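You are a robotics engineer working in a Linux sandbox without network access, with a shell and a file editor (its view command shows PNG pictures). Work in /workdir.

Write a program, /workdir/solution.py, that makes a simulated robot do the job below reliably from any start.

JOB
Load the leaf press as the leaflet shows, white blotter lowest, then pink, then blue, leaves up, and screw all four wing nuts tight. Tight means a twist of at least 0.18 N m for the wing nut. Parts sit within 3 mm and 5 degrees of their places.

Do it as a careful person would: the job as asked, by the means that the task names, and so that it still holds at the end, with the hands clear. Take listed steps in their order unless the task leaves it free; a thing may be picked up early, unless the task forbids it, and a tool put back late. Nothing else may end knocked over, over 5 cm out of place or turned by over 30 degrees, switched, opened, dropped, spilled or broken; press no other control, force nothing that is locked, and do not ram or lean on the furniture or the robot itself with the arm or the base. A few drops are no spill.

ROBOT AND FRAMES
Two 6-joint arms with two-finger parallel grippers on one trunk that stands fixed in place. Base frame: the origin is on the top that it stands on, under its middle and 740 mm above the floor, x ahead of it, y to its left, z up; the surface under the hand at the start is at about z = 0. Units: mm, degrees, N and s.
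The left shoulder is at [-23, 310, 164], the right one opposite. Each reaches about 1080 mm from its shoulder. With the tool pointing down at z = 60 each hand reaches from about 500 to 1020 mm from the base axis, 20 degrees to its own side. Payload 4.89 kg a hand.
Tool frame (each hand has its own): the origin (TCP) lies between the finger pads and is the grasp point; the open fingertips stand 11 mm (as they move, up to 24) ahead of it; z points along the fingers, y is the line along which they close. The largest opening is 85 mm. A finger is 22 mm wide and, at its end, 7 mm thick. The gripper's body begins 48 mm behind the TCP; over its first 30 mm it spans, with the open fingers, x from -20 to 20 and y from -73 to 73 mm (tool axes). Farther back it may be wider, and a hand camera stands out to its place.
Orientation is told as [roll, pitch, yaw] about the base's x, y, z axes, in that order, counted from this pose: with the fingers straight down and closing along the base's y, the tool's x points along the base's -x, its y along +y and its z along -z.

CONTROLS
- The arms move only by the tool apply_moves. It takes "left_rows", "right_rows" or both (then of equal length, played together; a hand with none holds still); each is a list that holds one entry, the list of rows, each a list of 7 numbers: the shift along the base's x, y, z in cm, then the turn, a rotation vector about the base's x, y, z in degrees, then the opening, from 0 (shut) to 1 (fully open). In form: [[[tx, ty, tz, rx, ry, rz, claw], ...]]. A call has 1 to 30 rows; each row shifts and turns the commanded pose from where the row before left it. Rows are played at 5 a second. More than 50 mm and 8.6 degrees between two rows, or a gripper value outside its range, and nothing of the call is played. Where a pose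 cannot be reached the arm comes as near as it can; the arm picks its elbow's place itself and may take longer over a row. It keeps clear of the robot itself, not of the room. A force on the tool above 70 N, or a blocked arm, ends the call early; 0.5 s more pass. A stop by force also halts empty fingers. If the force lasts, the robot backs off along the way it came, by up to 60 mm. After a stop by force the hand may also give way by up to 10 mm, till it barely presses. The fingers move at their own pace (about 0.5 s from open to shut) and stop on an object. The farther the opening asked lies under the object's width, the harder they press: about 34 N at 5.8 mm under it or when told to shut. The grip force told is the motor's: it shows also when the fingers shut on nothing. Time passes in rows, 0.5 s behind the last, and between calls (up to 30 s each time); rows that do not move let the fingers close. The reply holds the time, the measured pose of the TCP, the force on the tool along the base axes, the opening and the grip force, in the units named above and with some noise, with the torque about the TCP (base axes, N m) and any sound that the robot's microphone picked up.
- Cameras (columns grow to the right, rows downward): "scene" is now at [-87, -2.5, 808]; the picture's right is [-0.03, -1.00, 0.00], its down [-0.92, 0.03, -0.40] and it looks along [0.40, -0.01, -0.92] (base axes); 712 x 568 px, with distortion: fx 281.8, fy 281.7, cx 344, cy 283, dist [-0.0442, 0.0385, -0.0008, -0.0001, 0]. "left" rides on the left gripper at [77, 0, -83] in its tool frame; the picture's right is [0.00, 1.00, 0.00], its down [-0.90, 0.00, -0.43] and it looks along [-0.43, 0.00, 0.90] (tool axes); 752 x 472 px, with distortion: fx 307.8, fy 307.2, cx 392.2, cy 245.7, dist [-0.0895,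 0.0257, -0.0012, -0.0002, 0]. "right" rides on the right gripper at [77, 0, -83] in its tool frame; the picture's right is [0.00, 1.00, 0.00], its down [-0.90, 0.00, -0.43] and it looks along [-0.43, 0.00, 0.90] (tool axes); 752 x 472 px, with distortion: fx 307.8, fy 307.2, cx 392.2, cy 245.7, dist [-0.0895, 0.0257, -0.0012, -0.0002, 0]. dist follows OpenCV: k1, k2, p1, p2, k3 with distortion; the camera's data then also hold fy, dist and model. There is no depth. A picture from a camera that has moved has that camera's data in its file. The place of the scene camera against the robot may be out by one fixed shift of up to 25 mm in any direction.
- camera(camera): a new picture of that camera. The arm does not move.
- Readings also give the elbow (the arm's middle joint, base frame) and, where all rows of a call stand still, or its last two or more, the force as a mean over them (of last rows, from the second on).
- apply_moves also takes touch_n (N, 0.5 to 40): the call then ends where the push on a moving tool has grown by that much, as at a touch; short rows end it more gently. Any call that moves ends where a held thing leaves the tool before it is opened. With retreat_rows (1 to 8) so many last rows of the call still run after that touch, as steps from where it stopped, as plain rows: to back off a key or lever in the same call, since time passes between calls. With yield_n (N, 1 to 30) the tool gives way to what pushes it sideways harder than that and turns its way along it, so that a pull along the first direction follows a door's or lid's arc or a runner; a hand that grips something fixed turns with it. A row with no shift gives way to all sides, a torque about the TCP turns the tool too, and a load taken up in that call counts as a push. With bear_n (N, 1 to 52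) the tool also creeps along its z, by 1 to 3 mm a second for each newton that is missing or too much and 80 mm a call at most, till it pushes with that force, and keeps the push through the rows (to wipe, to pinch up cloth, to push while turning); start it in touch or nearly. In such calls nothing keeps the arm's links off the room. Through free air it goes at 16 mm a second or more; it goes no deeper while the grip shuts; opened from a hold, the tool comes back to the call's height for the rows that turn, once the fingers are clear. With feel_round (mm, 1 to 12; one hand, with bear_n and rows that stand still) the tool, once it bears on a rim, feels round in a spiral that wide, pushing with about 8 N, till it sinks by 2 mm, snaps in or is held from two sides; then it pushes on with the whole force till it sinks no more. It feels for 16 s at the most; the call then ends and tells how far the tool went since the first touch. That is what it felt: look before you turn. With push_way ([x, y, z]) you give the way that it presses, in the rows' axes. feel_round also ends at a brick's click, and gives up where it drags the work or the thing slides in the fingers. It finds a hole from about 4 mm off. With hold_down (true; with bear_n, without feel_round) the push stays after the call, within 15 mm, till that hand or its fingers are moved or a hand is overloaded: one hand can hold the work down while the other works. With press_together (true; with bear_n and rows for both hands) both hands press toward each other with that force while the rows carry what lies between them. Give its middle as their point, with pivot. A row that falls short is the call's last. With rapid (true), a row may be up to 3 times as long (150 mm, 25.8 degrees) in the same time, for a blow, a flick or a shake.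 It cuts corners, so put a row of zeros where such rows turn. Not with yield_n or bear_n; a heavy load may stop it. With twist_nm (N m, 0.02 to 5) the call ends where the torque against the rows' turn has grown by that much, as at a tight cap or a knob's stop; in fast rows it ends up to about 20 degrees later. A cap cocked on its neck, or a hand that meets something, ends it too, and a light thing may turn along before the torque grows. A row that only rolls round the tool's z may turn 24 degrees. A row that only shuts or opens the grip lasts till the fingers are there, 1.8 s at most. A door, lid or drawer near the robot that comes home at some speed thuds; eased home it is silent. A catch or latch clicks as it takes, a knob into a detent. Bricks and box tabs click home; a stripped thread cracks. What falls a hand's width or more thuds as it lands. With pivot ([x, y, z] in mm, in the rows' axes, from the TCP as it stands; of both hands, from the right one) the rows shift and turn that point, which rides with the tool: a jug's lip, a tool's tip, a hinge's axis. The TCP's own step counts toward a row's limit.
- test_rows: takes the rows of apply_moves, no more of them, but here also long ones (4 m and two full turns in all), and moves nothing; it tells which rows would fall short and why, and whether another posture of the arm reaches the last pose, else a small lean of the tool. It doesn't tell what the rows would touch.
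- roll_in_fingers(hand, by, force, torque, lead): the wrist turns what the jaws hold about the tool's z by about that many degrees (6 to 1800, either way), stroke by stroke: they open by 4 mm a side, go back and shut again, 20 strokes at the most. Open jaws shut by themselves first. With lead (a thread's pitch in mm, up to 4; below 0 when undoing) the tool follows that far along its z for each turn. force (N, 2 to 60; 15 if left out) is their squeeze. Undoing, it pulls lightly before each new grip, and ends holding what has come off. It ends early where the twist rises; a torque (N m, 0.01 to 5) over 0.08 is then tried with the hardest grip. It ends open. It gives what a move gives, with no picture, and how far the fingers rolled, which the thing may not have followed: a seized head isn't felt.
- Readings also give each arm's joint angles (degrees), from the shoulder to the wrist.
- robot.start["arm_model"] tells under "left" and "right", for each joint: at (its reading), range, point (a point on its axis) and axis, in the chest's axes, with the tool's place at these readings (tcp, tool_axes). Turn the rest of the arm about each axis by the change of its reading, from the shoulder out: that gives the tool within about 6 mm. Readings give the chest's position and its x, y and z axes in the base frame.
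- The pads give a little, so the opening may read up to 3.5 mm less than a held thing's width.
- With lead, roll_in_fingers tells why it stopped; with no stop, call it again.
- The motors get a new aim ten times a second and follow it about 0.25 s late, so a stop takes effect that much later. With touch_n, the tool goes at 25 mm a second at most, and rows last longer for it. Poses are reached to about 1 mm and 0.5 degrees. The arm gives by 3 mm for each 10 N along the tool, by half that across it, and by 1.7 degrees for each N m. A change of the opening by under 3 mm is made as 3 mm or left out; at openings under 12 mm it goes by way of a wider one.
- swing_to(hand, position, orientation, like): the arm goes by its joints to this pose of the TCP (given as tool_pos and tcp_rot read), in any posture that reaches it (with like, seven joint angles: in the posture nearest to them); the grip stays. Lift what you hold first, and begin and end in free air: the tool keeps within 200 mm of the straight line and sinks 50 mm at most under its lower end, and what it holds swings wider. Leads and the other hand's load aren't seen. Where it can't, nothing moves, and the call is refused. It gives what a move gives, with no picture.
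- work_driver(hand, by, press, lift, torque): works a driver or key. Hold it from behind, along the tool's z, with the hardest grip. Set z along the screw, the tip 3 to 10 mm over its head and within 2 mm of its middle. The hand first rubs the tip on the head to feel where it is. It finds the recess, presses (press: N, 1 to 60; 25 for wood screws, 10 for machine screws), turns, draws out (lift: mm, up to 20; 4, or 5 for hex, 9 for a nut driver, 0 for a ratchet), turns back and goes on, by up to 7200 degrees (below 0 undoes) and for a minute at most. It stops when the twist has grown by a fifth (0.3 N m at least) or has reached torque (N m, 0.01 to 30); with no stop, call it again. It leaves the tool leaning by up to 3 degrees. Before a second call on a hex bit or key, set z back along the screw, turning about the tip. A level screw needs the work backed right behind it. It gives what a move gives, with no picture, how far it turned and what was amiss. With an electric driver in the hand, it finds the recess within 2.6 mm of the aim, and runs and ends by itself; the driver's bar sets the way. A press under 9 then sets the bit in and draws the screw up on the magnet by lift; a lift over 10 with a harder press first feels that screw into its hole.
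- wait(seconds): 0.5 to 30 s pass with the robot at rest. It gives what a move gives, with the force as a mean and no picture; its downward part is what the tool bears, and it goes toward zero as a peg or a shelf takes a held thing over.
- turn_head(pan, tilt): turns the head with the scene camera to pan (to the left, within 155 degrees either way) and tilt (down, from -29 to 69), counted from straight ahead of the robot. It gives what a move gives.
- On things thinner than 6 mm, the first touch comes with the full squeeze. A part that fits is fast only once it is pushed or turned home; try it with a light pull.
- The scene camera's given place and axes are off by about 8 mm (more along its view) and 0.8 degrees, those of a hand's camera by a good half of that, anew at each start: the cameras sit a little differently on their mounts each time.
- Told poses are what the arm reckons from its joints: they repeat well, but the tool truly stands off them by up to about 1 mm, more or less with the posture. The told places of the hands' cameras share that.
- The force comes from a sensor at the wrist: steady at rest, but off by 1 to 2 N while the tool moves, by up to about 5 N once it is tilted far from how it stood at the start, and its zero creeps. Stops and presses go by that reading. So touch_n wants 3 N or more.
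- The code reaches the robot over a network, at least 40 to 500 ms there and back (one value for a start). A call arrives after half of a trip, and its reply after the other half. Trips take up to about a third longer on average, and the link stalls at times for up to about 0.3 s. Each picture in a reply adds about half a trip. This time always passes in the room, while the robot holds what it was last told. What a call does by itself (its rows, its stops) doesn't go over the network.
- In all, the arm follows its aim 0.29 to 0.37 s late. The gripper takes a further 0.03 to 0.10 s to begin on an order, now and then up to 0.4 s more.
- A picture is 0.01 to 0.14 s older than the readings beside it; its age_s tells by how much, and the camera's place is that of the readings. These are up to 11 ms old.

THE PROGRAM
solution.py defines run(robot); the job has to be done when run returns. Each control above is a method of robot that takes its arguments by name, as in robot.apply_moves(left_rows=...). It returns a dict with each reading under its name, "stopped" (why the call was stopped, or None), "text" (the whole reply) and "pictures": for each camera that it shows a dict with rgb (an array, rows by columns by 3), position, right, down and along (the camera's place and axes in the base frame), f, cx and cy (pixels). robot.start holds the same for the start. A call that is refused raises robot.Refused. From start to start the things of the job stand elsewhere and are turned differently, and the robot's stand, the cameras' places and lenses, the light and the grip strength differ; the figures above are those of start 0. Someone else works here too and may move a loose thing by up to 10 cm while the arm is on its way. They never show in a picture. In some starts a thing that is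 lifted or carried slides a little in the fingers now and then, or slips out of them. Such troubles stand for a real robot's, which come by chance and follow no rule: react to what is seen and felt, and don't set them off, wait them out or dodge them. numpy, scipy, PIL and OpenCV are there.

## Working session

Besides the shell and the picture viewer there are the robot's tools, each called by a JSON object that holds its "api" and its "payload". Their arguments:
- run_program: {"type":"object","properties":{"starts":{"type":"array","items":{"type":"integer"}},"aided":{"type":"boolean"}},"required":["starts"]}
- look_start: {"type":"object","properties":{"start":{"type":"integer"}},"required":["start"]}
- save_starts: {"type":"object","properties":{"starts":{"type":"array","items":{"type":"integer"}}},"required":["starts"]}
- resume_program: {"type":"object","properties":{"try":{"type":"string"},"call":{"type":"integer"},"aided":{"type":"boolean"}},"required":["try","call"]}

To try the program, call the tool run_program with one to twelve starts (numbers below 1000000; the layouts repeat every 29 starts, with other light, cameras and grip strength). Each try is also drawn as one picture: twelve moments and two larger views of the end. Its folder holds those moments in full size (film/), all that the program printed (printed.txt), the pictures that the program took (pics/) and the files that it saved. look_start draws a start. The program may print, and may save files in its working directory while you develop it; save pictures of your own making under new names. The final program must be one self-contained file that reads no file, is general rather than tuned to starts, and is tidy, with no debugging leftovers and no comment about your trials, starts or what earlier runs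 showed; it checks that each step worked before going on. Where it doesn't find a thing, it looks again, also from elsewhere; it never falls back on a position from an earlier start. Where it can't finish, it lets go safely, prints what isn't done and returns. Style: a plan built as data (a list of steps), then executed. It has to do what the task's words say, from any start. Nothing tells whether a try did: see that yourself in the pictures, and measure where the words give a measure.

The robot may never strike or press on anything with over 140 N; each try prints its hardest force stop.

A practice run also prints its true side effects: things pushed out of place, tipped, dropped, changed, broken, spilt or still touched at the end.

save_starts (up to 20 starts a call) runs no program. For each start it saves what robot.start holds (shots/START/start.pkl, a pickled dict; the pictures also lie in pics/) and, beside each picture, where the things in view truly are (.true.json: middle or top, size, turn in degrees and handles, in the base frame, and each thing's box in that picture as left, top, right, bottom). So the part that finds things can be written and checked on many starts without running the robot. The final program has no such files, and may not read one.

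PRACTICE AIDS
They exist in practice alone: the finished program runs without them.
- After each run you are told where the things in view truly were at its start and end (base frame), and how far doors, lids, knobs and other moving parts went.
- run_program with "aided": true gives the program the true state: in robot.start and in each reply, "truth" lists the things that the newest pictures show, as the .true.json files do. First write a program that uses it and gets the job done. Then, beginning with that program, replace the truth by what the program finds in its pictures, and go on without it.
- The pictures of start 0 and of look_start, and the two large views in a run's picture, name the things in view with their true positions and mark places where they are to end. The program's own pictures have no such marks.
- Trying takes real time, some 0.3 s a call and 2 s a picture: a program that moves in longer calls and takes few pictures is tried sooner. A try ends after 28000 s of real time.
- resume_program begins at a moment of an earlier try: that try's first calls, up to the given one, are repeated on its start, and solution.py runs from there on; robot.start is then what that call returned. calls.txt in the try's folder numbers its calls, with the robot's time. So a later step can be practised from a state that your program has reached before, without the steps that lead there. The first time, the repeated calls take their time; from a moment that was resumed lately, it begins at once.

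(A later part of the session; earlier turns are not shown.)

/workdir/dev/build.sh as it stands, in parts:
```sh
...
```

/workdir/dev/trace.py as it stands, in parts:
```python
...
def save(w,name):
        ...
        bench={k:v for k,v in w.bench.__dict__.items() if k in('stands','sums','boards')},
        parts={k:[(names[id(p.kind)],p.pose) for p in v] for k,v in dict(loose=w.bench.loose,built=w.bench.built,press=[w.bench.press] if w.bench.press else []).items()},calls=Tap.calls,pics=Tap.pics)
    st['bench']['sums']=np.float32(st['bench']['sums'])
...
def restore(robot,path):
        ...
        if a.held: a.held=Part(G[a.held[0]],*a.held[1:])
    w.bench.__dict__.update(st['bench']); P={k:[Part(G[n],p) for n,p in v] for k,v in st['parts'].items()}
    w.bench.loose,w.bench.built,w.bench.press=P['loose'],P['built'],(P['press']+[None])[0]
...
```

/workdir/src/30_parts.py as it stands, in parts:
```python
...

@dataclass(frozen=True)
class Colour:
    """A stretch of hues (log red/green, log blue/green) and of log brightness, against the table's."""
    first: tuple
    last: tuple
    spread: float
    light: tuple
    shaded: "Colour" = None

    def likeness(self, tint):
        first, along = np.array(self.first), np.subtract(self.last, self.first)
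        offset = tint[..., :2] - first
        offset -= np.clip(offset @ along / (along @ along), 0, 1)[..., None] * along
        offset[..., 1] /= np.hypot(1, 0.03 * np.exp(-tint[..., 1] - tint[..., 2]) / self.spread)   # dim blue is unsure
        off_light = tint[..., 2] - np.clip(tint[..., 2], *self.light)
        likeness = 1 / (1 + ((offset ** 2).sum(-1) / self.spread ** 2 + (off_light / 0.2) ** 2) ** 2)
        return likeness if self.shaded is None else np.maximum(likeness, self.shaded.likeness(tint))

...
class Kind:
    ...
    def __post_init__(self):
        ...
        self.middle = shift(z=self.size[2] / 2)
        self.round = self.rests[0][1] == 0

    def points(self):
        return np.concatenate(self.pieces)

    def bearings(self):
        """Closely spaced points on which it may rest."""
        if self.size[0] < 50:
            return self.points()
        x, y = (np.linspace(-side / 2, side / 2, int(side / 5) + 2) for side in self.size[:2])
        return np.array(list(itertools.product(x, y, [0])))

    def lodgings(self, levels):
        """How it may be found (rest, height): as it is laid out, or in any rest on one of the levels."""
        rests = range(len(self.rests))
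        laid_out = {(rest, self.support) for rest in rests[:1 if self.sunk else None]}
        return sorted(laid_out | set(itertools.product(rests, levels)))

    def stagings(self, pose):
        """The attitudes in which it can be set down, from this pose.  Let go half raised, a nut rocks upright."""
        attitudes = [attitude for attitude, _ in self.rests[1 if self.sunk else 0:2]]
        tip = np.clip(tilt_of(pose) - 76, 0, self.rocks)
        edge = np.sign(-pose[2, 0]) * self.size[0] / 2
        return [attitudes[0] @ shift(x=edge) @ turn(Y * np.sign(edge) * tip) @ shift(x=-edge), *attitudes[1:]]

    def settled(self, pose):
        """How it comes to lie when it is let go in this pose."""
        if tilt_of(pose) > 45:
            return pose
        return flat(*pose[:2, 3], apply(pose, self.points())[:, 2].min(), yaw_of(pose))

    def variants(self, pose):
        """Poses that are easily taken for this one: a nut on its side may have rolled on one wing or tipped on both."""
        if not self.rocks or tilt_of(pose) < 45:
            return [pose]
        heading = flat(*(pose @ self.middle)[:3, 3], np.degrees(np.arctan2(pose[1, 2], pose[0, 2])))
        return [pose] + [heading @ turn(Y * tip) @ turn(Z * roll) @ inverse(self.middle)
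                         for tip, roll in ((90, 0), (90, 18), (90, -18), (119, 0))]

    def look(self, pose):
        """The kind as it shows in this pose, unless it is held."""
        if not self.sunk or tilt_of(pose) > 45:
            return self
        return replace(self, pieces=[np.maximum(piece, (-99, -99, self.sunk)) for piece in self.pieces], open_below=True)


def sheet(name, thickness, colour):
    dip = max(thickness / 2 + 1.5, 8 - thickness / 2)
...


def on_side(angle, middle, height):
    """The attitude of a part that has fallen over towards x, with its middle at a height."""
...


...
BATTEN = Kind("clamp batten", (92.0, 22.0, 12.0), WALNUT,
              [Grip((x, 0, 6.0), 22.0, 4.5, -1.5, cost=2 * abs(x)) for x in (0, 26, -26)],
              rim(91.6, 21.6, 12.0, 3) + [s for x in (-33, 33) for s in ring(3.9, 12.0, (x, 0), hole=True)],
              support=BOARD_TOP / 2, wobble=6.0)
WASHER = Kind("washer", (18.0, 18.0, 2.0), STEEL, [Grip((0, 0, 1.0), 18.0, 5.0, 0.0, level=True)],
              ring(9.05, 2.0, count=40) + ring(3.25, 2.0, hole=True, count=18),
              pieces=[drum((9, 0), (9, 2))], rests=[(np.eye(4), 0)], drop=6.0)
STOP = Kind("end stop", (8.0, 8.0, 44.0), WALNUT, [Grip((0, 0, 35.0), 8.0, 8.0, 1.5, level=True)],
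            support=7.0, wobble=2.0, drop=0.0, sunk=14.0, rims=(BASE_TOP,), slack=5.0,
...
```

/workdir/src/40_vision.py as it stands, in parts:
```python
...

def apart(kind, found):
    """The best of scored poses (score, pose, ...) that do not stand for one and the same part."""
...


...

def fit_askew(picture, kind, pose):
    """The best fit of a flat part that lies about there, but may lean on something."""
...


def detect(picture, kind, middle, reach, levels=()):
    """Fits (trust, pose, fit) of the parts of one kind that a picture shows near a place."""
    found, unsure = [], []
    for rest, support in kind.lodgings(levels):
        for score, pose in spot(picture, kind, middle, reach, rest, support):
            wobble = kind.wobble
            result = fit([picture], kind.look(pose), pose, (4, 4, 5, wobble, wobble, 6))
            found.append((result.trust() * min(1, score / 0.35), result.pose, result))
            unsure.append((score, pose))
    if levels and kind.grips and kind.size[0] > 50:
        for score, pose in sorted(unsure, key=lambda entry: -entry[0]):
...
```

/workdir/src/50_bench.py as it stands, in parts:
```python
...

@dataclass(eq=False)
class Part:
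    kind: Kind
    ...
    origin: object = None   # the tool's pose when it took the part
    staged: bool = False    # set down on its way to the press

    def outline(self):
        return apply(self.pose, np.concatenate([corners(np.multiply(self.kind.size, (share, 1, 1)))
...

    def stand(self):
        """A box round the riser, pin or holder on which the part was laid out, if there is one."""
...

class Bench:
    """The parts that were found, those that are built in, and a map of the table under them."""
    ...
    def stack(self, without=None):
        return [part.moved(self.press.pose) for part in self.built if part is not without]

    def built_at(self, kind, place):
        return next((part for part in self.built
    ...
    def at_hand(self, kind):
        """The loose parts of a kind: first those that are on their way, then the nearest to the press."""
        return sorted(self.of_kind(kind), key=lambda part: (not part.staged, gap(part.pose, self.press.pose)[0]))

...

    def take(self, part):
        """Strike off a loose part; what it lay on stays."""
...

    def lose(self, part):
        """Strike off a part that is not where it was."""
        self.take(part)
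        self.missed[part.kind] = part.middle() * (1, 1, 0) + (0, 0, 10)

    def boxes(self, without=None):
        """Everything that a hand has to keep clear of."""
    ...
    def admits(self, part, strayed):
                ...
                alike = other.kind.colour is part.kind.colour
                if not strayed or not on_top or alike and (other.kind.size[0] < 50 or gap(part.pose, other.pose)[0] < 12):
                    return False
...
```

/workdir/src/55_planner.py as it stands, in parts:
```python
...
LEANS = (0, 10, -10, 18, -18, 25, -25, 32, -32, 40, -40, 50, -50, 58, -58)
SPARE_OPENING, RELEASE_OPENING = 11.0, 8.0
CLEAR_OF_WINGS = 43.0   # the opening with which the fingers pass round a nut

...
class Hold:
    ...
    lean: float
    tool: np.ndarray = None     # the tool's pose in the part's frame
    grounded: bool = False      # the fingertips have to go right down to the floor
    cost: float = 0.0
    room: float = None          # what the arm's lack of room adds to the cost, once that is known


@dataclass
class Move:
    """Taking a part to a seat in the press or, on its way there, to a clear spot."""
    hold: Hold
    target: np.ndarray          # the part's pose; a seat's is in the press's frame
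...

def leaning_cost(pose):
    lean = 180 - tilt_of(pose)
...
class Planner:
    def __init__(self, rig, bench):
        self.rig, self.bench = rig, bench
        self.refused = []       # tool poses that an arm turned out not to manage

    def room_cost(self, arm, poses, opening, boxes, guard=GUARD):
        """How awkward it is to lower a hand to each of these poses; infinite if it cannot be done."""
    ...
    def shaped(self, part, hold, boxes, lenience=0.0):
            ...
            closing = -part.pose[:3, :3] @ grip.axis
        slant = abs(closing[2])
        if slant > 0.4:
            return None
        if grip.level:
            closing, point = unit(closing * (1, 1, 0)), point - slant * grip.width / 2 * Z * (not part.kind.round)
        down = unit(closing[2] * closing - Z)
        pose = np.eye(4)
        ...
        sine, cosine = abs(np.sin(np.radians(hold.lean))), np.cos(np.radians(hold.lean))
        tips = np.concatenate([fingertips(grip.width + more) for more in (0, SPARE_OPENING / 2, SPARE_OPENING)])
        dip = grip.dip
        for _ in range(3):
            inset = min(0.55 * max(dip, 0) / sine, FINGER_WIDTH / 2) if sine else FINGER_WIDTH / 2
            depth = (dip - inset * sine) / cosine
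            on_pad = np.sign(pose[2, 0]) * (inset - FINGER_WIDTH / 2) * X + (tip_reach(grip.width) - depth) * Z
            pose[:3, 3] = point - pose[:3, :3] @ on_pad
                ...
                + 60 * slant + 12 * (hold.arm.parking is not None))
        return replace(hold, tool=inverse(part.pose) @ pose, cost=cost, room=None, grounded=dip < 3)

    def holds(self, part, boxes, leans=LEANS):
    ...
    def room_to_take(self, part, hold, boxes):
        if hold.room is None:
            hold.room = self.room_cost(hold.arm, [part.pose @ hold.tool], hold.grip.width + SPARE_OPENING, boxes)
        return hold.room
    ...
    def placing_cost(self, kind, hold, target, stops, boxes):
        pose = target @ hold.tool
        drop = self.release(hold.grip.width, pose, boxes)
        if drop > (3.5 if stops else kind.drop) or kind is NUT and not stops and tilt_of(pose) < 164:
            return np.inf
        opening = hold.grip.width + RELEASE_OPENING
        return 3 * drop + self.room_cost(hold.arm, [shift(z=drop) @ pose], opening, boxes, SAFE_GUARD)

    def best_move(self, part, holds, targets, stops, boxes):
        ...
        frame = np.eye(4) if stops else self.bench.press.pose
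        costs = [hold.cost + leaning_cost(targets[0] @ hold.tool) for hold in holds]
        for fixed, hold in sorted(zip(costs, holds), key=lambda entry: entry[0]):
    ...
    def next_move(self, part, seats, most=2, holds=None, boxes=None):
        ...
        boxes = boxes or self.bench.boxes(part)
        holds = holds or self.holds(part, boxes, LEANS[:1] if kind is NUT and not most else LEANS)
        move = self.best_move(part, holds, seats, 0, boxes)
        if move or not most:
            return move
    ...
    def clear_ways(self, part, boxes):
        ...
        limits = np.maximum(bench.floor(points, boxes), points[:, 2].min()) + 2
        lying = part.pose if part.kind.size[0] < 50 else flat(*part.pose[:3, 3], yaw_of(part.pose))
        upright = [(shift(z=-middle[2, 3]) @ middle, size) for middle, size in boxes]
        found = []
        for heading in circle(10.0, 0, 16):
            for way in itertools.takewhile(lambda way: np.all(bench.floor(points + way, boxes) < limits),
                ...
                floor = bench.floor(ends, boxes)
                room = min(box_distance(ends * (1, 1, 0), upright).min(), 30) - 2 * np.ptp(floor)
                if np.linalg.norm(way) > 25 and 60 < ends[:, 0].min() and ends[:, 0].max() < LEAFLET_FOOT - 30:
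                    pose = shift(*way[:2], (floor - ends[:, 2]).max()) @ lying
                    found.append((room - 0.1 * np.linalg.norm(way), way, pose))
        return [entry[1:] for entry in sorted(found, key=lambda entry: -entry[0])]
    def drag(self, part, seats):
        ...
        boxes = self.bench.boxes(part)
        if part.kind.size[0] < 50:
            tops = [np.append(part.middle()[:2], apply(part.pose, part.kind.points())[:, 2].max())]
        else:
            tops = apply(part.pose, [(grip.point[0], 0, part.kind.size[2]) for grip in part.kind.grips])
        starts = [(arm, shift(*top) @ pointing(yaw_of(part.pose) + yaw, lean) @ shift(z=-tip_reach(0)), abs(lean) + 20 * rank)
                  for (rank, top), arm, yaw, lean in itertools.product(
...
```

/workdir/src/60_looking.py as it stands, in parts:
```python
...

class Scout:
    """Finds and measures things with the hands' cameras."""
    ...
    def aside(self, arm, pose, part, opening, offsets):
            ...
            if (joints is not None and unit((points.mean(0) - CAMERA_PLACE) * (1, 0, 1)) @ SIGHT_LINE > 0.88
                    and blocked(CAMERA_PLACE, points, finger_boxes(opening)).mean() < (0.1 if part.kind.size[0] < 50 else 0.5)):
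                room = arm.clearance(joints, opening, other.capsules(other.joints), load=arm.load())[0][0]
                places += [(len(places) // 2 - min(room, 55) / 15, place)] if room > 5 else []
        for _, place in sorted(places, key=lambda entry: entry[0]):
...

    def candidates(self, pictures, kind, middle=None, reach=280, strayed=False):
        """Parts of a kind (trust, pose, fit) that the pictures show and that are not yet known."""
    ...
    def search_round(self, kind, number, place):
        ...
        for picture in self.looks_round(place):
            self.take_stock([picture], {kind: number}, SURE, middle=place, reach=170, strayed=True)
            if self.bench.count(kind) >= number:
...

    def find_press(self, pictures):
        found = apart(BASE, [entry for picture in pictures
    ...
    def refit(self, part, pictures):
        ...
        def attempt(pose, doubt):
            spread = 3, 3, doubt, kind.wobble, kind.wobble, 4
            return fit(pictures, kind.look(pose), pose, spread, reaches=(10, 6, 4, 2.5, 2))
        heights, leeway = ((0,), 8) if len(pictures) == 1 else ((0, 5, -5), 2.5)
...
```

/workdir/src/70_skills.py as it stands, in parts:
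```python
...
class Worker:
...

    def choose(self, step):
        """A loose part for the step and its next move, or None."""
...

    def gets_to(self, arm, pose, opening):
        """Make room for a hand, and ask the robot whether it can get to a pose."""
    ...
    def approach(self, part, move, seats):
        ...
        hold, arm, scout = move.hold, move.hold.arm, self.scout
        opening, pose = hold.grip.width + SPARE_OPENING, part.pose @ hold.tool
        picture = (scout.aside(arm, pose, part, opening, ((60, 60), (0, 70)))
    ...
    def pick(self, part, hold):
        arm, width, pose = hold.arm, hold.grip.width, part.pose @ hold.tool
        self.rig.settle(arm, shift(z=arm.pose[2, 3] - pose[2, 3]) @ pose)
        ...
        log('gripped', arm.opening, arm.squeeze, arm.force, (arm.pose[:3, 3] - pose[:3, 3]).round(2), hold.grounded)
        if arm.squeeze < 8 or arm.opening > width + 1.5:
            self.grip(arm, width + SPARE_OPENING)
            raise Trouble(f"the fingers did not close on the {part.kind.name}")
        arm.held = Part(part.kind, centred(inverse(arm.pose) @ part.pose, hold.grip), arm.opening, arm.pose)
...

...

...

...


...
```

```bash
cd /workdir && cp -r src /tmp/src_044 && cat > /tmp/e.py <<'E'
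from sub import *
# ---- parts
cut('src/30_parts.py','''@dataclass(frozen=True)
class Grip:''','''@dataclass(eq=False)
class Kind:''','''@dataclass(frozen=True)
class Grip:
    """A way to pinch a part: at a point of it, along one of its axes."""
    point: tuple
    width: float
    dip: float              # how far under the point the fingertips should reach
    least: float            # and how far they must
    axis: tuple = (0, 1, 0)
    cost: float = 0.0
    level: bool = False     # the fingers close on a level line, however the part is turned
    slants: tuple = (0, 0.4)    # between which the sine of the axis's slope must lie
    spare: float = 11.0     # how much wider the fingers are as they come
    inset: float = 0.0      # how far the point must lie from the pads' sides
    rough: bool = False     # it only serves to bring a stray part to a clear spot


''')
cut('src/30_parts.py','''    def bearings(self):''','''    def variants(self, pose):''','''    def bearings(self):
        """Closely spaced points on which it may rest."""
        if not self.large:
            return self.points()
        x, y = (np.linspace(-side / 2, side / 2, int(side / 5) + 2) for side in self.size[:2])
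        return np.array(list(itertools.product(x, y, [0])))

    def lodgings(self, levels):
        """How it may be found (rest, height): as it is laid out, or in any rest on one of the levels."""
        rests = range(len(self.rests))
        laid_out = {(rest, self.support) for rest in rests[:1 if self.sunk else None]}
        return sorted(laid_out | set(itertools.product(rests, levels)))

    def stagings(self, pose):
        """The attitudes in which it can be set down, from this pose.  Let go half raised, it rocks into its rest."""
        attitudes = [attitude for attitude, _ in self.rests[1 if self.sunk else 0:2]]
        if self.large:
            roll = np.degrees(np.arctan2(pose[2, 1], pose[2, 2]))
            spin = X * (roll if abs(roll) < 36 else 52 * np.sign(roll))
        else:
            spin = -Y * np.sign(pose[2, 0]) * np.clip(tilt_of(pose) - 76, 0, self.rocks)
        edge = np.sign(np.cross(spin, Z)) * self.size / 2
        return [attitudes[0] @ shift(*edge) @ turn(spin) @ shift(*-edge), *attitudes[1:]]

    def settled(self, pose):
        """How it comes to lie when it is let go in this pose."""
        if tilt_of(pose) > 60:
            return pose
        lowest = min(self.points(), key=lambda point: apply(pose, point)[2])
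        return flat(*apply(pose, lowest), yaw_of(pose)) @ shift(*-lowest[:2])

''')
sub('src/30_parts.py','''        self.round = self.rests[0][1] == 0
''','''        self.round = self.rests[0][1] == 0
        self.large = self.size[0] > 50
''')
sub('src/30_parts.py','''        """The kind as it shows in this pose, unless it is held."""
''','''        """The kind as it shows in this pose, unless it is held."""
        if self.large and tilt_of(pose) > 35:
            return replace(self, edges=[])
''')
cut('src/30_parts.py','''def sheet(name, thickness, colour):''','''def on_side(''','''def face_grips(places, edge, thickness, dip):
    """Grips on the faces of a flat part that stands on one of its long sides."""
    return [Grip((x, y, thickness / 2), thickness, dip, 1.0, (0, 0, 1), 60 + abs(x), True, (0, 0.84), 24.0, rough=True)
            for x in places for y in (edge, -edge)]


def sheet(name, thickness, colour):
    dip, places = max(thickness / 2 + 1.5, 8 - thickness / 2), (0, 28, -28, 58, -58)
    grips = [Grip((x, 0, thickness / 2), 58.0, dip, 0.3, cost=2 * abs(x)) for x in places]
    grips += [replace(grip, cost=grip.cost / 2, level=True, slants=(0.04, 0.62), rough=True) for grip in grips]
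    return Kind(name, (161.0, 58.0, thickness), colour, grips + face_grips(places, 22, thickness, 6),
                rim(161.0, 58.0, thickness, 4), pinch=3.0, drop=8.0, rims=(STUD_TOP, STOP_TOP))


''')
sub('src/30_parts.py','''for x in (0, 26, -26)],''','''for x in (0, 26, -26)]
              + face_grips((0, 26, -26), 6, 12.0, 4),''')
sub('src/30_parts.py','18.0, 5.0, 0.0, level=True)]','18.0, 5.0, 0.0, level=True, inset=3.0)]')
sub('src/30_parts.py','''WALNUT, [Grip((0, 0, 35.0), 8.0, 8.0, 1.5, level=True)],''','''WALNUT,
            [Grip((0, 0, z), 8.0, 8.0, 1.5, cost=35 - z, level=True, rough=z < 35) for z in (35, 22, 9)],''')
# ---- vision
cut('src/40_vision.py','def fit_askew(',None,'''def detect(picture, kind, middle, reach, levels=()):
    """Fits (trust, pose, fit) of the parts of one kind that a picture shows near a place."""
    found = []
    for rest, support in kind.lodgings(levels):
        for score, pose in spot(picture, kind, middle, reach, rest, support):
            wobble = kind.wobble
            result = fit([picture], kind.look(pose), pose, (4, 4, 5, wobble, wobble, 6))
            found.append((result.trust() * min(1, score / 0.35), result.pose, result))
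    return sorted((entry for entry in found if entry[0] > 0.3), key=lambda entry: -entry[0])
''')
sub('src/40_vision.py','''def apart(kind, found):''','''def spot_askew(pictures, kind, middle, known):
    """Rough poses of a large part that may lean on anything, by a random search for its colour in several pictures.

    known: the corners of other things of that colour.
    """
    samples = np.array(rim(*kind.size[:2], kind.size[2] / 2, 12))
    points = np.concatenate([samples[:, :3] + out * samples[:, 3:6] for out in (-4, 4 + kind.size[2] / 2)])
    weights = np.repeat((1, -0.7), len(samples)) / len(samples) / len(pictures)
    likes = [np.float32(kind.colour.likeness(picture.tint(picture.rgb))) for picture in pictures]
    for (picture, like), outline in itertools.product(zip(pictures, likes), known):
        if picture.shows(outline).any():
            cv2.fillConvexPoly(like, cv2.convexHull(np.int32(picture.project(outline))), 0.1)
    chance = np.random.default_rng(0)
    for _ in range(4):
        states = chance.uniform(-1, 1, (3000, 6)) * (110, 110, 35, 90, 35, 90) + (*middle[:2], 35, 0, 0, 0)
        for spread in np.geomspace(0.25, 0.01, 14):
            axes = Rotation.from_euler("xyz", states[:, 3:], degrees=True).as_matrix()
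            places = points @ axes.transpose(0, 2, 1) + states[:, None, :3]
            scores = 0.02 * np.minimum(places[:, :len(samples), 2].min(1), 0)
            for picture, like in zip(pictures, likes):
                blurred = cv2.GaussianBlur(like, (0, 0), 0.5 + 20 * spread)
                scores += cv2.remap(blurred, np.float32(picture.project(places)), None, cv2.INTER_LINEAR) @ weights
            best = states[np.argsort(-scores)[:30]]
            states = np.vstack([best, chance.normal(best.repeat(15, 0), spread * np.array([60, 60, 60, 90, 50, 50]))])
        if scores.max() > 0.25:
            x, y, z, roll, tip, yaw = best[0]
            yield flat(x, y, z, yaw) @ turn(Y * tip) @ turn(X * roll)


def apart(kind, found):''')
# ---- bench
cut('src/50_bench.py','''    staged: bool = False''','''    def outline(self):''','''    strayed: bool = False   # it no longer lies as it was laid out

''')
cut('src/50_bench.py','''    def stand(self):''','''class Bench:''','''    def stands(self):
        """Boxes round the ribs, pin or holder on which the part is laid out."""
        x, y, z = self.pose[:3, 3]
        if self.kind is STOP:
            return [(shift(x, y, HOLDER_TOP / 2), (50, 50, HOLDER_TOP))]
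        places = [] if self.kind.support != RISER_TOP else (-48, 48) if self.kind.large else (0,)
        size = (11, 41, RISER_TOP) if self.kind.large else (9, 9, RISER_TOP)
        return [(flat(x, y, RISER_TOP / 2 - 1, yaw_of(self.pose)) @ shift(x=place), size) for place in places]


''')
sub('src/50_bench.py','''first those that are on their way, then''','''first the strays, then''')
sub('src/50_bench.py','not part.staged','not part.strayed')
cut('src/50_bench.py','''    def take(self, part):''','''    def boxes(self''','''    def lose(self, part):
        """Strike off a part that is not where it was."""
        self.loose = [other for other in self.loose if other is not part]
        self.missed[part.kind] = part.middle() * (1, 1, 0) + (0, 0, 10)

''')
sub('src/50_bench.py','''if part is not without]
                + [box for part in self.loose for box in part.stand()] + self.stands
''','''if part is not without] + self.stands
''')
sub('src/50_bench.py','''and (other.kind.size[0] < 50 or gap''','''and (not other.kind.large or gap''')
# ---- planner
sub('src/55_planner.py','''SPARE_OPENING, RELEASE_OPENING = 11.0, 8.0
''','''RELEASE_OPENING = 8.0   # by which the fingers open to let go
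''')
sub('src/55_planner.py','''    tool: np.ndarray = None     # the tool's pose in the part's frame
''','''    tool: np.ndarray = None     # the tool's pose in the part's frame, as it takes the part
    carrying: np.ndarray = None     # and once the fingers have closed
    width: float = 0.0
''')
sub('src/55_planner.py','''once that is known

''','''once that is known

    @property
    def opening(self):
        return self.width + self.grip.spare

''')
sub('src/55_planner.py','''def leaning_cost(pose):''','''def centred(pose, grip):
    """A part's pose in the tool once the fingers have closed on it: in their middle, and square to them."""
    axis, point = pose[:3, :3] @ grip.axis, apply(pose, grip.point)
    if grip.level and not grip.axis[2]:
        axis = pose[:3, 2]
        aligned = axis if grip.slants[0] else unit(axis * (1, 0, 1))
    else:
        aligned = unit(axis * (0, 1, 0))
    spin = unit(np.cross(axis, aligned)) * np.degrees(np.arccos(min(axis @ aligned, 1)))
    return shift(*point * (1, 0, 1)) @ turn(spin) @ shift(*-point) @ pose


def leaning_cost(pose):''')
sub('src/55_planner.py','''        slant = abs(closing[2])
        if slant > 0.4:
            return None
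        if grip.level:
            closing, point = unit(closing * (1, 1, 0)), point - slant * grip.width / 2 * Z * (not part.kind.round)
''','''        slant, width = abs(closing[2]), grip.width
        if not grip.slants[0] <= slant <= grip.slants[1] or grip.axis[2] and point[2] < part.middle()[2] - 3:
            return None
        if grip.level:
            closing = unit(closing * (1, 1, 0))
            point = point - slant * width / 2 * Z * (not part.kind.round and not grip.axis[2])
            width = width * np.sqrt(1 - slant ** 2) + part.kind.size[2] * slant if grip.slants[0] else width
''')
sub('src/55_planner.py','''fingertips(grip.width + more) for more in (0, SPARE_OPENING / 2, SPARE_OPENING)])''','''fingertips(width + more) for more in np.linspace(0, grip.spare, 3)])''')
sub('src/55_planner.py','''inset = min(0.55 * max(dip, 0) / sine, FINGER_WIDTH / 2) if sine''','''inset = np.clip(0.55 * dip / sine, grip.inset, FINGER_WIDTH / 2) if sine''')
sub('src/55_planner.py','(tip_reach(grip.width) - depth)','(tip_reach(width) - depth)')
sub('src/55_planner.py','''        return replace(hold, tool=inverse(part.pose) @ pose, cost=cost, room=None, grounded=dip < 3)
''','''        return replace(hold, tool=inverse(part.pose) @ pose, carrying=inverse(centred(inverse(pose) @ part.pose, grip)),
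                       width=width, cost=cost, room=None, grounded=dip < 3)
''')
sub('src/55_planner.py','''hold.grip.width + SPARE_OPENING, boxes)''','''hold.opening, boxes)''')
sub('src/55_planner.py','''        pose = target @ hold.tool
        drop = self.release(hold.grip.width, pose, boxes)''','''        pose = target @ hold.carrying
        drop = self.release(hold.width, pose, boxes)''')
sub('src/55_planner.py','''        opening = hold.grip.width + RELEASE_OPENING
        return 3 * drop + self.room_cost(hold.arm, [shift(z=drop) @ pose], opening, boxes, SAFE_GUARD)''','''        return 3 * drop + self.room_cost(hold.arm, [shift(z=drop) @ pose], hold.width + RELEASE_OPENING, boxes, SAFE_GUARD)''')
sub('src/55_planner.py','''        costs = [hold.cost + leaning_cost(targets[0] @ hold.tool) for hold in holds]''','''        holds = [hold for hold in holds if stops or not hold.grip.rough]
        costs = [hold.cost + leaning_cost(targets[0] @ hold.carrying) for hold in holds]''')
sub('src/55_planner.py','''        holds = holds or self.holds(part, boxes, LEANS[:1] if kind is NUT and not most else LEANS)
''','''        holds = holds or self.holds(part, boxes, LEANS[:1] if kind is NUT and not most else LEANS)
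        holds = [hold for hold in holds if part.strayed or not hold.grip.rough]
''')
sub('src/55_planner.py','''part.pose if part.kind.size[0] < 50 else flat(*part.pose[:3, 3], yaw_of(part.pose))''','''flat(*part.pose[:3, 3], yaw_of(part.pose)) if part.kind.large else part.pose''')
sub('src/55_planner.py','''.min(), 30) - 2 * np.ptp(floor)''','''.min(), 40) - 2 * np.ptp(floor)''')
sub('src/55_planner.py','''found.append((room - 0.1 * np.linalg.norm(way), way, pose))''','''found.append((room - 0.1 * np.linalg.norm(way) + whim, way, pose))''')
sub('src/55_planner.py','''        for heading in circle(10.0, 0, 16):''','''        for heading, whim in zip(circle(10.0, 0, 16), self.chance.normal(0, 4, 16)):''')
sub('src/55_planner.py','''did not manage''' if 0 else '''        self.refused = []       # tool poses that an arm turned out not to manage
''','''        self.refused = []       # tool poses that an arm turned out not to manage
        self.chance = np.random.default_rng(0)
''')
cut('src/55_planner.py','''        if part.kind.size[0] < 50:
            tops =''','''        starts = [(arm, shift(*top)''','''        if part.kind.large:
            tops = apply(part.pose, np.outer((0, 0.25, -0.25), X) * part.kind.size + part.kind.size[2] * Z)
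        else:
            tops = [np.append(part.middle()[:2], apply(part.pose, part.kind.points())[:, 2].max())]
''')
# ---- looking
cut('src/60_looking.py','''    def candidates(self''','''    def find_press(self, pictures):''','''    def take_stock(self, pictures, wanted, strayed=False):
        """Enter the parts that are still missing, the large ones first."""
        bench = self.bench
        for kind in sorted(wanted, key=lambda kind: -np.prod(kind.size)):
            found = [entry for picture in pictures for entry in self.candidates(picture, kind, picture.aim(), 280, strayed)]
            for trust, pose, result in apart(kind, found)[:max(wanted[kind] - bench.count(kind), 0)]:
                hover = bench.hover(Part(kind, pose))
                part = Part(kind, result.sightings[0].picture.raised(pose, -hover * (abs(hover) < 8)), strayed=strayed)
                log('candidate', kind.name, round(trust, 2), desc(kind, part.pose)) if strayed or trust < .8 else 0
                if trust > 0.45:
                    bench.loose.append(part)
                    bench.stands += [] if strayed else part.stands()

    def candidates(self, picture, kind, place, reach, strayed):
        """Parts of a kind (trust, pose, fit) that a picture shows near a place and that are not yet known."""
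        found = detect(picture, kind, place, reach, self.bench.levels(place, reach) if strayed else ())
        return [entry for entry in found if self.bench.admits(Part(kind, entry[1]), strayed)]

    def looks_round(self, place):
        """Pictures of the table round a place, from ever more sides."""
        arms = sorted(self.rig.arms, key=lambda arm: np.linalg.norm(arm.pose[:3, 3] - place))
        for (distance, count), arm in itertools.product(((270, 3), (215, 3)), arms):
            for picture in self.views(arm, place, distance, count):
                self.bench.chart(picture)
                yield picture

    def agreed(self, kind, place, pictures, guesses):
        """The stray part near a place, at one of the guessed poses or askew, on which two pictures agree."""
        bench = self.bench
        if kind.large:
            known = [other.outline() for other in bench.loose + bench.stack() if other.kind.colour is kind.colour]
            guesses = itertools.chain(guesses, spot_askew(pictures, kind, place, known))
        best, most = None, 0.6
        for guess in guesses:
            result = self.refit(Part(kind, guess), pictures)
            part = Part(kind, face_up(kind, result.pose), strayed=True)
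            if result.trust() > most and bench.admits(part, True):
                best, most = part, result.trust()
            if most > 0.92:
                break
        log('candidate', kind.name, round(most, 2), best and desc(kind, best.pose))
        return best

    def search_round(self, kind, place):
        """Look round a place for a part that has strayed; tells whether it was found."""
        seen = []
        for picture in self.looks_round(place):
            guesses = []
            for _, pose, _ in self.candidates(picture, kind, place, 170, True):
                guesses += [pose] if all(max(gap(pose, other)) > 5 for other in guesses) else []
            for earlier, more in seen[:-3:-1]:
                if part := self.agreed(kind, place, [picture, earlier], guesses[:4] + more[:4]):
                    self.bench.loose.append(part)
                    return True
            seen.append((picture, guesses))
        return False

    def search(self, kind, number, place):
        """Look for a part of a kind that is missing: round a place, if one is given, then everywhere."""
        if place is None or not self.search_round(kind, place):
            self.take_stock(self.sweep(*next(self.sweeps)), {kind: number}, strayed=True)

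''')
sub('src/60_looking.py','''class Scout:''','''def face_up(kind, pose):
    """A large part's pose, turned over about its length if it points down; the two look alike."""
    return pose @ kind.middle @ turn(X * 180) @ inverse(kind.middle) if kind.large and pose[2, 2] < 0 else pose


class Scout:''')
sub('src/60_looking.py','''            spread = 3, 3, doubt, kind.wobble, kind.wobble, 4
''','''            wobble = max(kind.wobble, min(tilt_of(pose), 20) / 2 * kind.large)
            spread = 3, 3, doubt, wobble, wobble, 4
''')
sub('src/60_looking.py','(0.1 if part.kind.size[0] < 50 else 0.5)','(0.5 if part.kind.large else 0.1)')
sub('src/60_looking.py','''places += [(len(places) // 2 - min(room, 55) / 15, place)] if room > 5 else []''','''detour = gap(arm.pose, place)[0] / 80 if arm.held else 0
                places += [(len(places) // 2 - min(room, 55) / 15 + detour, place)] if room > 5 else []''')
# ---- skills
cut('src/70_skills.py','''    def choose(self, step):''','''    def gets_to(''','''    def choose(self, step, parts):
        """The first of these parts that a hand can take, and its next move; or None."""
        for _ in range(1 + bool(self.planner.refused)):
            for part in parts:
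                while move := self.planner.next_move(part, step.seats()):
                    log('move', desc(part.kind, part.pose), move.hold.arm.name, move.hold.lean, move.hold.grounded, move.stops, part.kind.grips.index(move.hold.grip))
                    if self.gets_to(move.hold.arm, part.pose @ move.hold.tool, move.hold.opening):
                        return part, move
                    log('vetoed')
            self.planner.refused.clear()
        return None

    def drag_free(self, step, parts):
        """Set the shut fingers on one of the parts, and drag it into the open; tells whether that could be tried."""
        rig = self.rig
        for part in [part for part in parts if part.strayed or not part.stands()]:
            while drag := self.planner.drag(part, step.seats()):
                arm, pose, way = drag
                log('DRAG', desc(part.kind, part.pose), arm.name, way)
                if self.gets_to(arm, shift(z=20) @ pose, 0):
                    self.bench.lose(part)
                    rig.travel(arm, shift(z=20) @ pose, 0)
                    self.lower(arm, pose[2, 3] - 8, 2, TOUCH)
                    rig.play(arm, [arm.pose] * 3 + straight(arm.pose, shift(*way) @ arm.pose, 6), bear_n=DRAG_PUSH)
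                    self.rise(arm, 20)
                    return True
        return False

    def next_to_take(self, step):
        """A part for the step and its next move, or None if one had to be dragged free.  Strays go first."""
        parts = self.bench.at_hand(step.kind)
        for group in ([part for part in parts if part.strayed], [part for part in parts if not part.strayed]):
            choice = self.choose(step, group) if group else None
            if choice or self.drag_free(step, group):
                return choice
        for part in parts:
            self.bench.lose(part)
        raise Trouble(f"no {step.kind.name} was found that a hand can take")

''')
sub('src/70_skills.py','''            if not (choice := self.choose(step)):
                self.drag_free(step)
                continue
''','''            if not (choice := self.next_to_take(step)):
                continue
''')
sub('src/70_skills.py','opening, pose = hold.grip.width + SPARE_OPENING, part.pose @ hold.tool','opening, pose = hold.opening, part.pose @ hold.tool')
sub('src/70_skills.py','hold.arm, hold.grip.width, part.pose','hold.arm, hold.width, part.pose')
sub('src/70_skills.py','''        if arm.squeeze < 8 or arm.opening > width + 1.5:
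            self.grip(arm, width + SPARE_OPENING)
''','''        if arm.squeeze < 8 or not 1.2 < arm.opening < (hold.opening - 4 if hold.grip.rough else width + 1.5):
            self.grip(arm, hold.opening)
''')
sub('src/70_skills.py','''centred(inverse(arm.pose) @ part.pose, hold.grip), arm.opening, arm.pose)
        self.bench.take(part)
''','''centred(inverse(arm.pose) @ part.pose, hold.grip), min(arm.opening, width), arm.pose)
        self.bench.loose.remove(part)
''')
sub('src/70_skills.py','''        self.grip(arm, part.width + RELEASE_OPENING)
        self.rise(arm, 12, 4)
''','''        self.grip(arm, part.width + RELEASE_OPENING)
        closing = arm.pose[:3, 1]
        away = unit(Z - closing[2] * closing) * (12 + 50 * abs(closing[2]))     # a finger may be under the part
        self.rig.follow(arm, straight(arm.pose, shift(*away) @ arm.pose, 4), rest=0)
''')
sub('src/70_skills.py','staged=True','strayed=True')
sub('src/70_skills.py','''            known = bench.count(kind)
            if self.scout.search_round(kind, known + 1, part.middle()):''','''            if self.scout.search_round(kind, part.middle()):''')
sub('src/70_skills.py','@ move.target @ move.hold.tool','@ move.target @ move.hold.carrying')
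sub('src/70_skills.py','[back, *targets] if part.kind.size[0] > 50 else','[back, *targets] if part.kind.large else')
sub('src/70_skills.py','(4 if kind.size[0] > 50 else 9)','(4 if kind.large else 9)')
sub('src/70_skills.py','side = 95 if part','side = 108 if part')
cut('src/70_skills.py','def centred(pose, grip):','def sits(','')
E
dev/py /tmp/e.py && sed -i 's/self.sunk or tilt_of/self.sunk or tilt_of/' src/30_parts.py && dev/build.sh dev/trace.py dev/r1.py && grep -n "SPARE_OPENING\|\.stand()\|bench.take\|staged" src/* dev/*.py | grep -v "^dev/lib"; cat dev/plan_test.py
```

```text
import os,sys; sys.path.insert(0,'/workdir/dev')
from viz import *
KINDS=[BASE,WHITE_BLOTTER,PINK_BLOTTER,BLUE_BLOTTER,CARD,PLATE,BATTEN,WASHER,STOP,NUT]
LAY=pickle.load(open('/workdir/dev/layouts.pkl','rb'))
class FR: pass
def seats_of(kind,x,y,z,yaw):
    return [flat(x,y,z,yaw+a) for a in (range(0,360,30) if kind.round or kind is NUT else (0,180))]
STEPS=[(STOP,*h,3,0) for h in STOP_HOLES]; z=14
for k in (WHITE_BLOTTER,CARD,PINK_BLOTTER,CARD,BLUE_BLOTTER,CARD,PLATE): STEPS.append((k,0,0,z,0)); z+=k.size[2]
STEPS+=[(BATTEN,x,0,z,90) for x in(50,-50)]+[(WASHER,*s,z+12,0) for s in STUDS]+[(NUT,*s,63,0) for s in STUDS]
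def world(s):
    P,A,truth,st=survey_pics(s); r=FR(); r.start=st; rig=Rig(r); b=Bench()
    for a in A.values(): a.grey=np.median([p.grey for p in P if p.arm is a][:3],0)
    for p in P: p.grey=p.table_colour(); b.chart(p)
    for k,pose,i in LAY[s]:
        kind=KINDS[k]; pose=pose.copy()
        if kind in (NUT,BATTEN):
            m=(pose@kind.middle)[:3,3]; fl=b.floor(m[None],[])[0]
            if kind is NUT:
                up=tilt_of(pose)<45; yaw=yaw_of(pose) if up else np.degrees(np.arctan2(pose[1,2],pose[0,2]))
                pose=flat(m[0],m[1],fl,yaw)@kind.rests[0 if up else int(os.environ.get("REST",1))][0]
            else: pose=flat(m[0],m[1],fl,yaw_of(pose))
        else: pose=flat(*pose[:2,3],kind.support,yaw_of(pose))
        if kind is BASE: b.press=Part(kind,pose)
        else: b.loose.append(Part(kind,pose))
    return rig,b
def work(s):
    cv2.setNumThreads(1)
    rig,b=world(s); pl=Planner(rig,b); out=[]; t0=time.time()
    for a in rig.arms: a.parking=100
    for kind,*at in STEPS:
        part=next(p for p in b.loose if p.kind is kind); o=kind.name.split()[-1][:2]+':'
        for _ in range(4):
            t=time.time(); m=pl.next_move(part,seats_of(kind,*at))
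            if not m: o+='FAIL(%d,%d)'%tuple(part.middle()[:2]); break
            for a in rig.arms: a.parking=None if a is m.hold.arm else 100
            o+=m.hold.arm.name[0].upper()+(str(m.hold.lean) if m.hold.lean else '')+('x' if m.hold.grip is not kind.grips[0] else '')+('g' if m.hold.grounded else '')+('[%.0fs]'%(time.time()-t) if time.time()-t>6 else '')
            if not m.stops:
                b.built.append(Part(kind,m.target))
                if kind is NUT:
                    b.built[-1].pose=shift(z=-5)@m.target
                    try: ar,_,an=pl.stroke(b.built[-1],180); o+='/'+ar.name[0]+('' if an==180 else str(int(an)))
                    except Trouble: o+='/NOSTROKE'
                break
            part.pose=kind.settled(m.target); o+='>'
        b.take(part); out.append(o)
    return f'{s} {time.time()-t0:.0f}s '+' '.join(o if len(o)>4 else o[-1] for o in out)
if __name__=='__main__':
    import multiprocessing as mp
    with mp.Pool(2) as pool:
        for r in pool.imap(work,map(int,sys.argv[1:])): print(r,flush=True)
```

```bash
cd /workdir && sed -i 's/else: b.loose.append(Part(kind,pose))/else: b.loose.append(Part(kind,pose)); b.stands+=b.loose[-1].stands()/; s/b.take(part); out/b.loose.remove(part); out/; s/part.pose=kind.settled(m.target); o+/part.pose=kind.settled(m.target); part.strayed=True; o+/' dev/plan_test.py && sed -i "s/parts={k:\[(names\[id(p.kind)\],p.pose) for/parts={k:[(names[id(p.kind)],p.pose,0,None,p.strayed) for/; s/P={k:\[Part(G\[n\],p) for n,p in v\]/P={k:[Part(G[n],*p) for n,*p in v]/" dev/trace.py && dev/build.sh dev/trace.py dev/r1.py && time dev/py dev/plan_test.py 0 2 5 6 7 9
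cat > /tmp/t.py <<'E'
from off import *
cases=[('044_start6','s9',BLUE_BLOTTER,9,(302,251),[86,87],'352 288 55 y94 t34'),('044_start6','s11',PLATE,11,(369,274),[113,114],'370 272 47 y114 t16'),
('044_start7','s6',CARD,6,(343,228),[57,58],'329 245 46 y50 t75'),('044_start7','s6',CARD,6,(420,-150),[70,71],'424 -177 16 t18'),('044_start7','s3',STOP,3,(363,377),[25,27],'394 399 4 t90'),('044_start6','s3',STOP,4,(322,411),[25,37],'327 422 10 t90'),
('044_start7','s15',WASHER,15,(342,255),[281,289],'339 258 40')]
for run,s,k,st,m,ns,tr in cases:
    w=state(run,s); b=w.bench; P=[pic(run,w,n) for n in ns]; t=time.time(); m=np.array([*m,10.])
    for p in b.loose: b.stands+=p.stands()
    b.loose.remove(min(b.of_kind(k),key=lambda p:np.linalg.norm(p.middle()-m)))
    lib.log=lambda *a:None
    g=[e[1] for p in P for e in w.scout.candidates(p,k,m,170,True)[:4]]
    part=w.scout.agreed(k,m,P,g); print(k.name,tr,'->',part and desc(k,part.pose),round(time.time()-t,1)); t=time.time()
    if part:
        b.loose.append(part); mv=w.planner.next_move(part,PLAN[st].seats())
        print('    ',mv and (mv.hold.arm.name,mv.hold.grip.point,mv.hold.grip.level,mv.hold.lean,mv.hold.grounded,round(mv.hold.width,1),mv.stops,desc(k,mv.target)),round(time.time()-t,1))
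        if not mv: d=w.planner.drag(part,PLAN[st].seats()); print('    drag',d and d[2])
E
dev/py /tmp/t.py
```

```text
0 21s L L L L L L L R R R L L R wa:R-10 R nu:L-32>L/l nu:L-32>L/l nu:R32>L/l nu:R-10/r
2 16s L L L L L L L R R ba:R-10 ba:Lg L R R R nu:R32>R/l nu:R-32>R/l nu:R32>R/l nu:R32>R/r
5 24s L L L L L L L R R ba:L18 ba:L-18xg L R R R nu:R40>L/l nu:L-32>L/l nu:L-18>L/l nu:L-18>L/l
6 19s L st:L-10 L L L L L L L L ba:L25 wa:L-18 wa:L-10 wa:L10 L nu:L32>L/l nu:L32>L/l nu:L32>L/l nu:L-25>L32>L/l
7 19s st:L10 st:L-10 L L L L L L L L ba:Lg wa:L18 wa:L-25 wa:L10 L nu:L32g>L/l nu:L-10>L32>L/l nu:L40>L/l nu:L32>L/l
9 16s L L L L L L L R R L ba:L-10 R R wa:R-10 R nu:R32>R/r nu:L-18x>L32>L/l nu:R50g>R/r nu:R32g>R/r
blue blotter 352 288 55 y94 t34 -> [351.4 288.3  56.3] yaw 93.7 tilt 31.3 3.7
     None 1.1
    drag None
pressing plate 370 272 47 y114 t16 -> None 3.6
drying card 329 245 46 y50 t75 -> [330.2 245.4  47.5] yaw 49.7 tilt 74.8 3.3
     None 1.0
    drag None
drying card 424 -177 16 t18 -> [ 424.5 -178.2   15.9] yaw 0.3 tilt 17.7 3.2
     ('left', (0, 0, 2.0), False, 0, np.False_, 58.0, 0, '[ 0.  0. 19.] yaw 0.0 tilt 0.0') 1.1
end stop 394 399 4 t90 -> [395.  398.7   4.2] yaw -166.6 tilt 90.9 3.1
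     ('left', (0, 0, 35), True, 40, np.False_, 8.0, 0, '[86.  0. 25.] yaw 180.0 tilt 0.0') 0.4
end stop 327 422 10 t90 -> None 3.3
washer 339 258 40 -> None 3.6
real	1m4.674s
user	2m3.193s
sys	0m1.644s
```

```bash
cd /workdir && cat > /tmp/t.py <<'E'
from off import *
lib.log=lambda *a:None
def setup(run,s,k,m,ns):
    w=state(run,s); b=w.bench; P=[pic(run,w,n) for n in ns]; m=np.array([*m,10.])
    for p in b.loose: b.stands+=p.stands()
    b.loose.remove(min(b.of_kind(k),key=lambda p:np.linalg.norm(p.middle()-m))); return w,b,P,m
for run,s,k,st,m,ns in [('044_start6','s9',BLUE_BLOTTER,9,(302,251),[86,87]),('044_start7','s6',CARD,6,(343,228),[57,58])]:
    w,b,P,m=setup(run,s,k,m,ns); part=w.scout.agreed(k,m,P,[]); b.loose.append(part); boxes=b.boxes(part)
    print(desc(k,inverse(b.press.pose)@part.pose),part.pose[2,:3])
    H=w.planner.holds(part,boxes); print(len(H))
    c=Counter((k.grips.index(h.grip),w.planner.room_to_take(part,h,boxes)<np.inf) for h in H); print(c)
    print(b.clear_spots(np.hypot(*k.size[:2])/2+22,m,part)[:6])
T=[]
for run,s,k,m,ns in [('044_start6','s11',PLATE,(369,274),[113,114]),('044_start6','s3',STOP,(322,411),[25,33]),('044_start7','s15',WASHER,(342,255),[281,289])]:
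    w,b,P,m=setup(run,s,k,m,ns)
    g=[e[1] for p in P for e in w.scout.candidates(p,k,m,170,True)[:4]]+(list(spot_askew(P,k,m,[])) if k.large else [])
    for x in g:
        r=w.scout.refit(Part(k,x),P); print(k.name,desc(k,x),'->',desc(k,r.pose),'%.2f'%r.trust(),b.admits(Part(k,r.pose),True),'%.2f'%fit(P,replace(k,edges=[]),r.pose,(3,3,3,5,5,3)).trust() if k.large else '')
E
dev/py /tmp/t.py
```

```text
[19.6  9.3 56.2] yaw -20.1 tilt 31.3 [-0.2  0.5  0.9]
184
Counter({(9, True): 56, (7, True): 52, (5, False): 28, (5, True): 12, (6, False): 12, (8, False): 12, (7, False): 8, (9, False): 4})
[]
[ 4.2 20.7 47.4] yaw 2.2 tilt 74.8 [-0.   1.   0.3]
260
Counter({(14, True): 52, (10, True): 50, (12, True): 49, (16, True): 35, (18, True): 29, (16, False): 13, (12, False): 11, (10, False): 10, (14, False): 8, (18, False): 3})
[]
pressing plate [370.6 274.9  38.6] yaw -66.3 tilt 18.3 -> [369.8 272.1  46.8] yaw -66.4 tilt 14.1 0.69 False 0.82
pressing plate [370.7 275.1  39.5] yaw -66.6 tilt 17.7 -> [369.8 272.1  46.8] yaw -66.4 tilt 14.1 0.69 False 0.82
pressing plate [370.4 274.6  39.4] yaw -66.4 tilt 18.5 -> [369.8 272.   46.8] yaw -66.4 tilt 14.1 0.69 False 0.82
pressing plate [371.3 273.7  40.8] yaw -66.2 tilt 19.3 -> [369.8 272.   46.8] yaw -66.4 tilt 14.2 0.70 False 0.82
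end stop [301.5 460.8  24.7] yaw 0.1 tilt 0.1 -> [301.4 461.4  29. ] yaw 0.2 tilt 0.3 0.02 True 
end stop [301.7 460.   28.2] yaw 0.2 tilt 0.1 -> [301.9 460.1  32.3] yaw 0.2 tilt 0.5 0.02 True 
end stop [302.7 457.5  39. ] yaw 0.1 tilt 0.6 -> [302.3 459.3  33.2] yaw -0.0 tilt 1.0 0.04 True 
end stop [303.1 456.   45.2] yaw 0.5 tilt 0.5 -> [302.7 458.1  38.9] yaw 0.5 tilt 1.2 0.02 True 
end stop [333.3 352.   23.8] yaw 0.6 tilt 0.4 -> [333.4 353.6  29. ] yaw 0.1 tilt 1.0 0.01 True 
end stop [333.2 353.2  27.5] yaw 0.7 tilt 0.6 -> [333.2 354.5  31.7] yaw 0.7 tilt 0.7 0.01 True 
end stop [333.  356.8  38.4] yaw -0.4 tilt 0.5 -> [333.  356.   36.4] yaw -0.5 tilt 0.8 0.01 True 
end stop [332.7 358.8  44.4] yaw -0.7 tilt 0.3 -> [332.7 360.1  48.3] yaw -0.9 tilt 0.7 0.01 False 
washer [339.6 257.7  45. ] yaw 0.0 tilt 0.0 -> [339.7 257.7  40.3] yaw -0.0 tilt 0.2 1.00 False 
washer [339.6 257.7  47.1] yaw 0.0 tilt 0.0 -> [339.7 257.7  40.3] yaw 0.0 tilt 0.2 1.00 False 
washer [403.9 405.5  15.6] yaw -0.0 tilt 0.0 -> [404.  405.9  15. ] yaw -0.0 tilt 0.0 0.00 True 
washer [402.4 402.4  21.4] yaw 0.0 tilt 0.1 -> [402.4 402.4  21.4] yaw 0.0 tilt 0.2 0.00 True 
washer [334.3 172.1  56.2] yaw 0.0 tilt 0.3 -> [332.9 168.8  52.2] yaw -0.0 tilt 0.1 0.82 False 
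washer [321.2 137.5  15. ] yaw 0.0 tilt 0.1 -> [322.2 141.2  18.9] yaw 0.0 tilt 0.2 0.07 True 
washer [321.2 137.6  15.1] yaw 0.0 tilt 0.1 -> [322.1 141.1  18.8] yaw 0.0 tilt 0.2 0.07 True 
washer [323.4 143.2  21.7] yaw 0.0 tilt 0.2 -> [325.  147.3  26.5] yaw 0.0 tilt 0.5 0.23 False 
```

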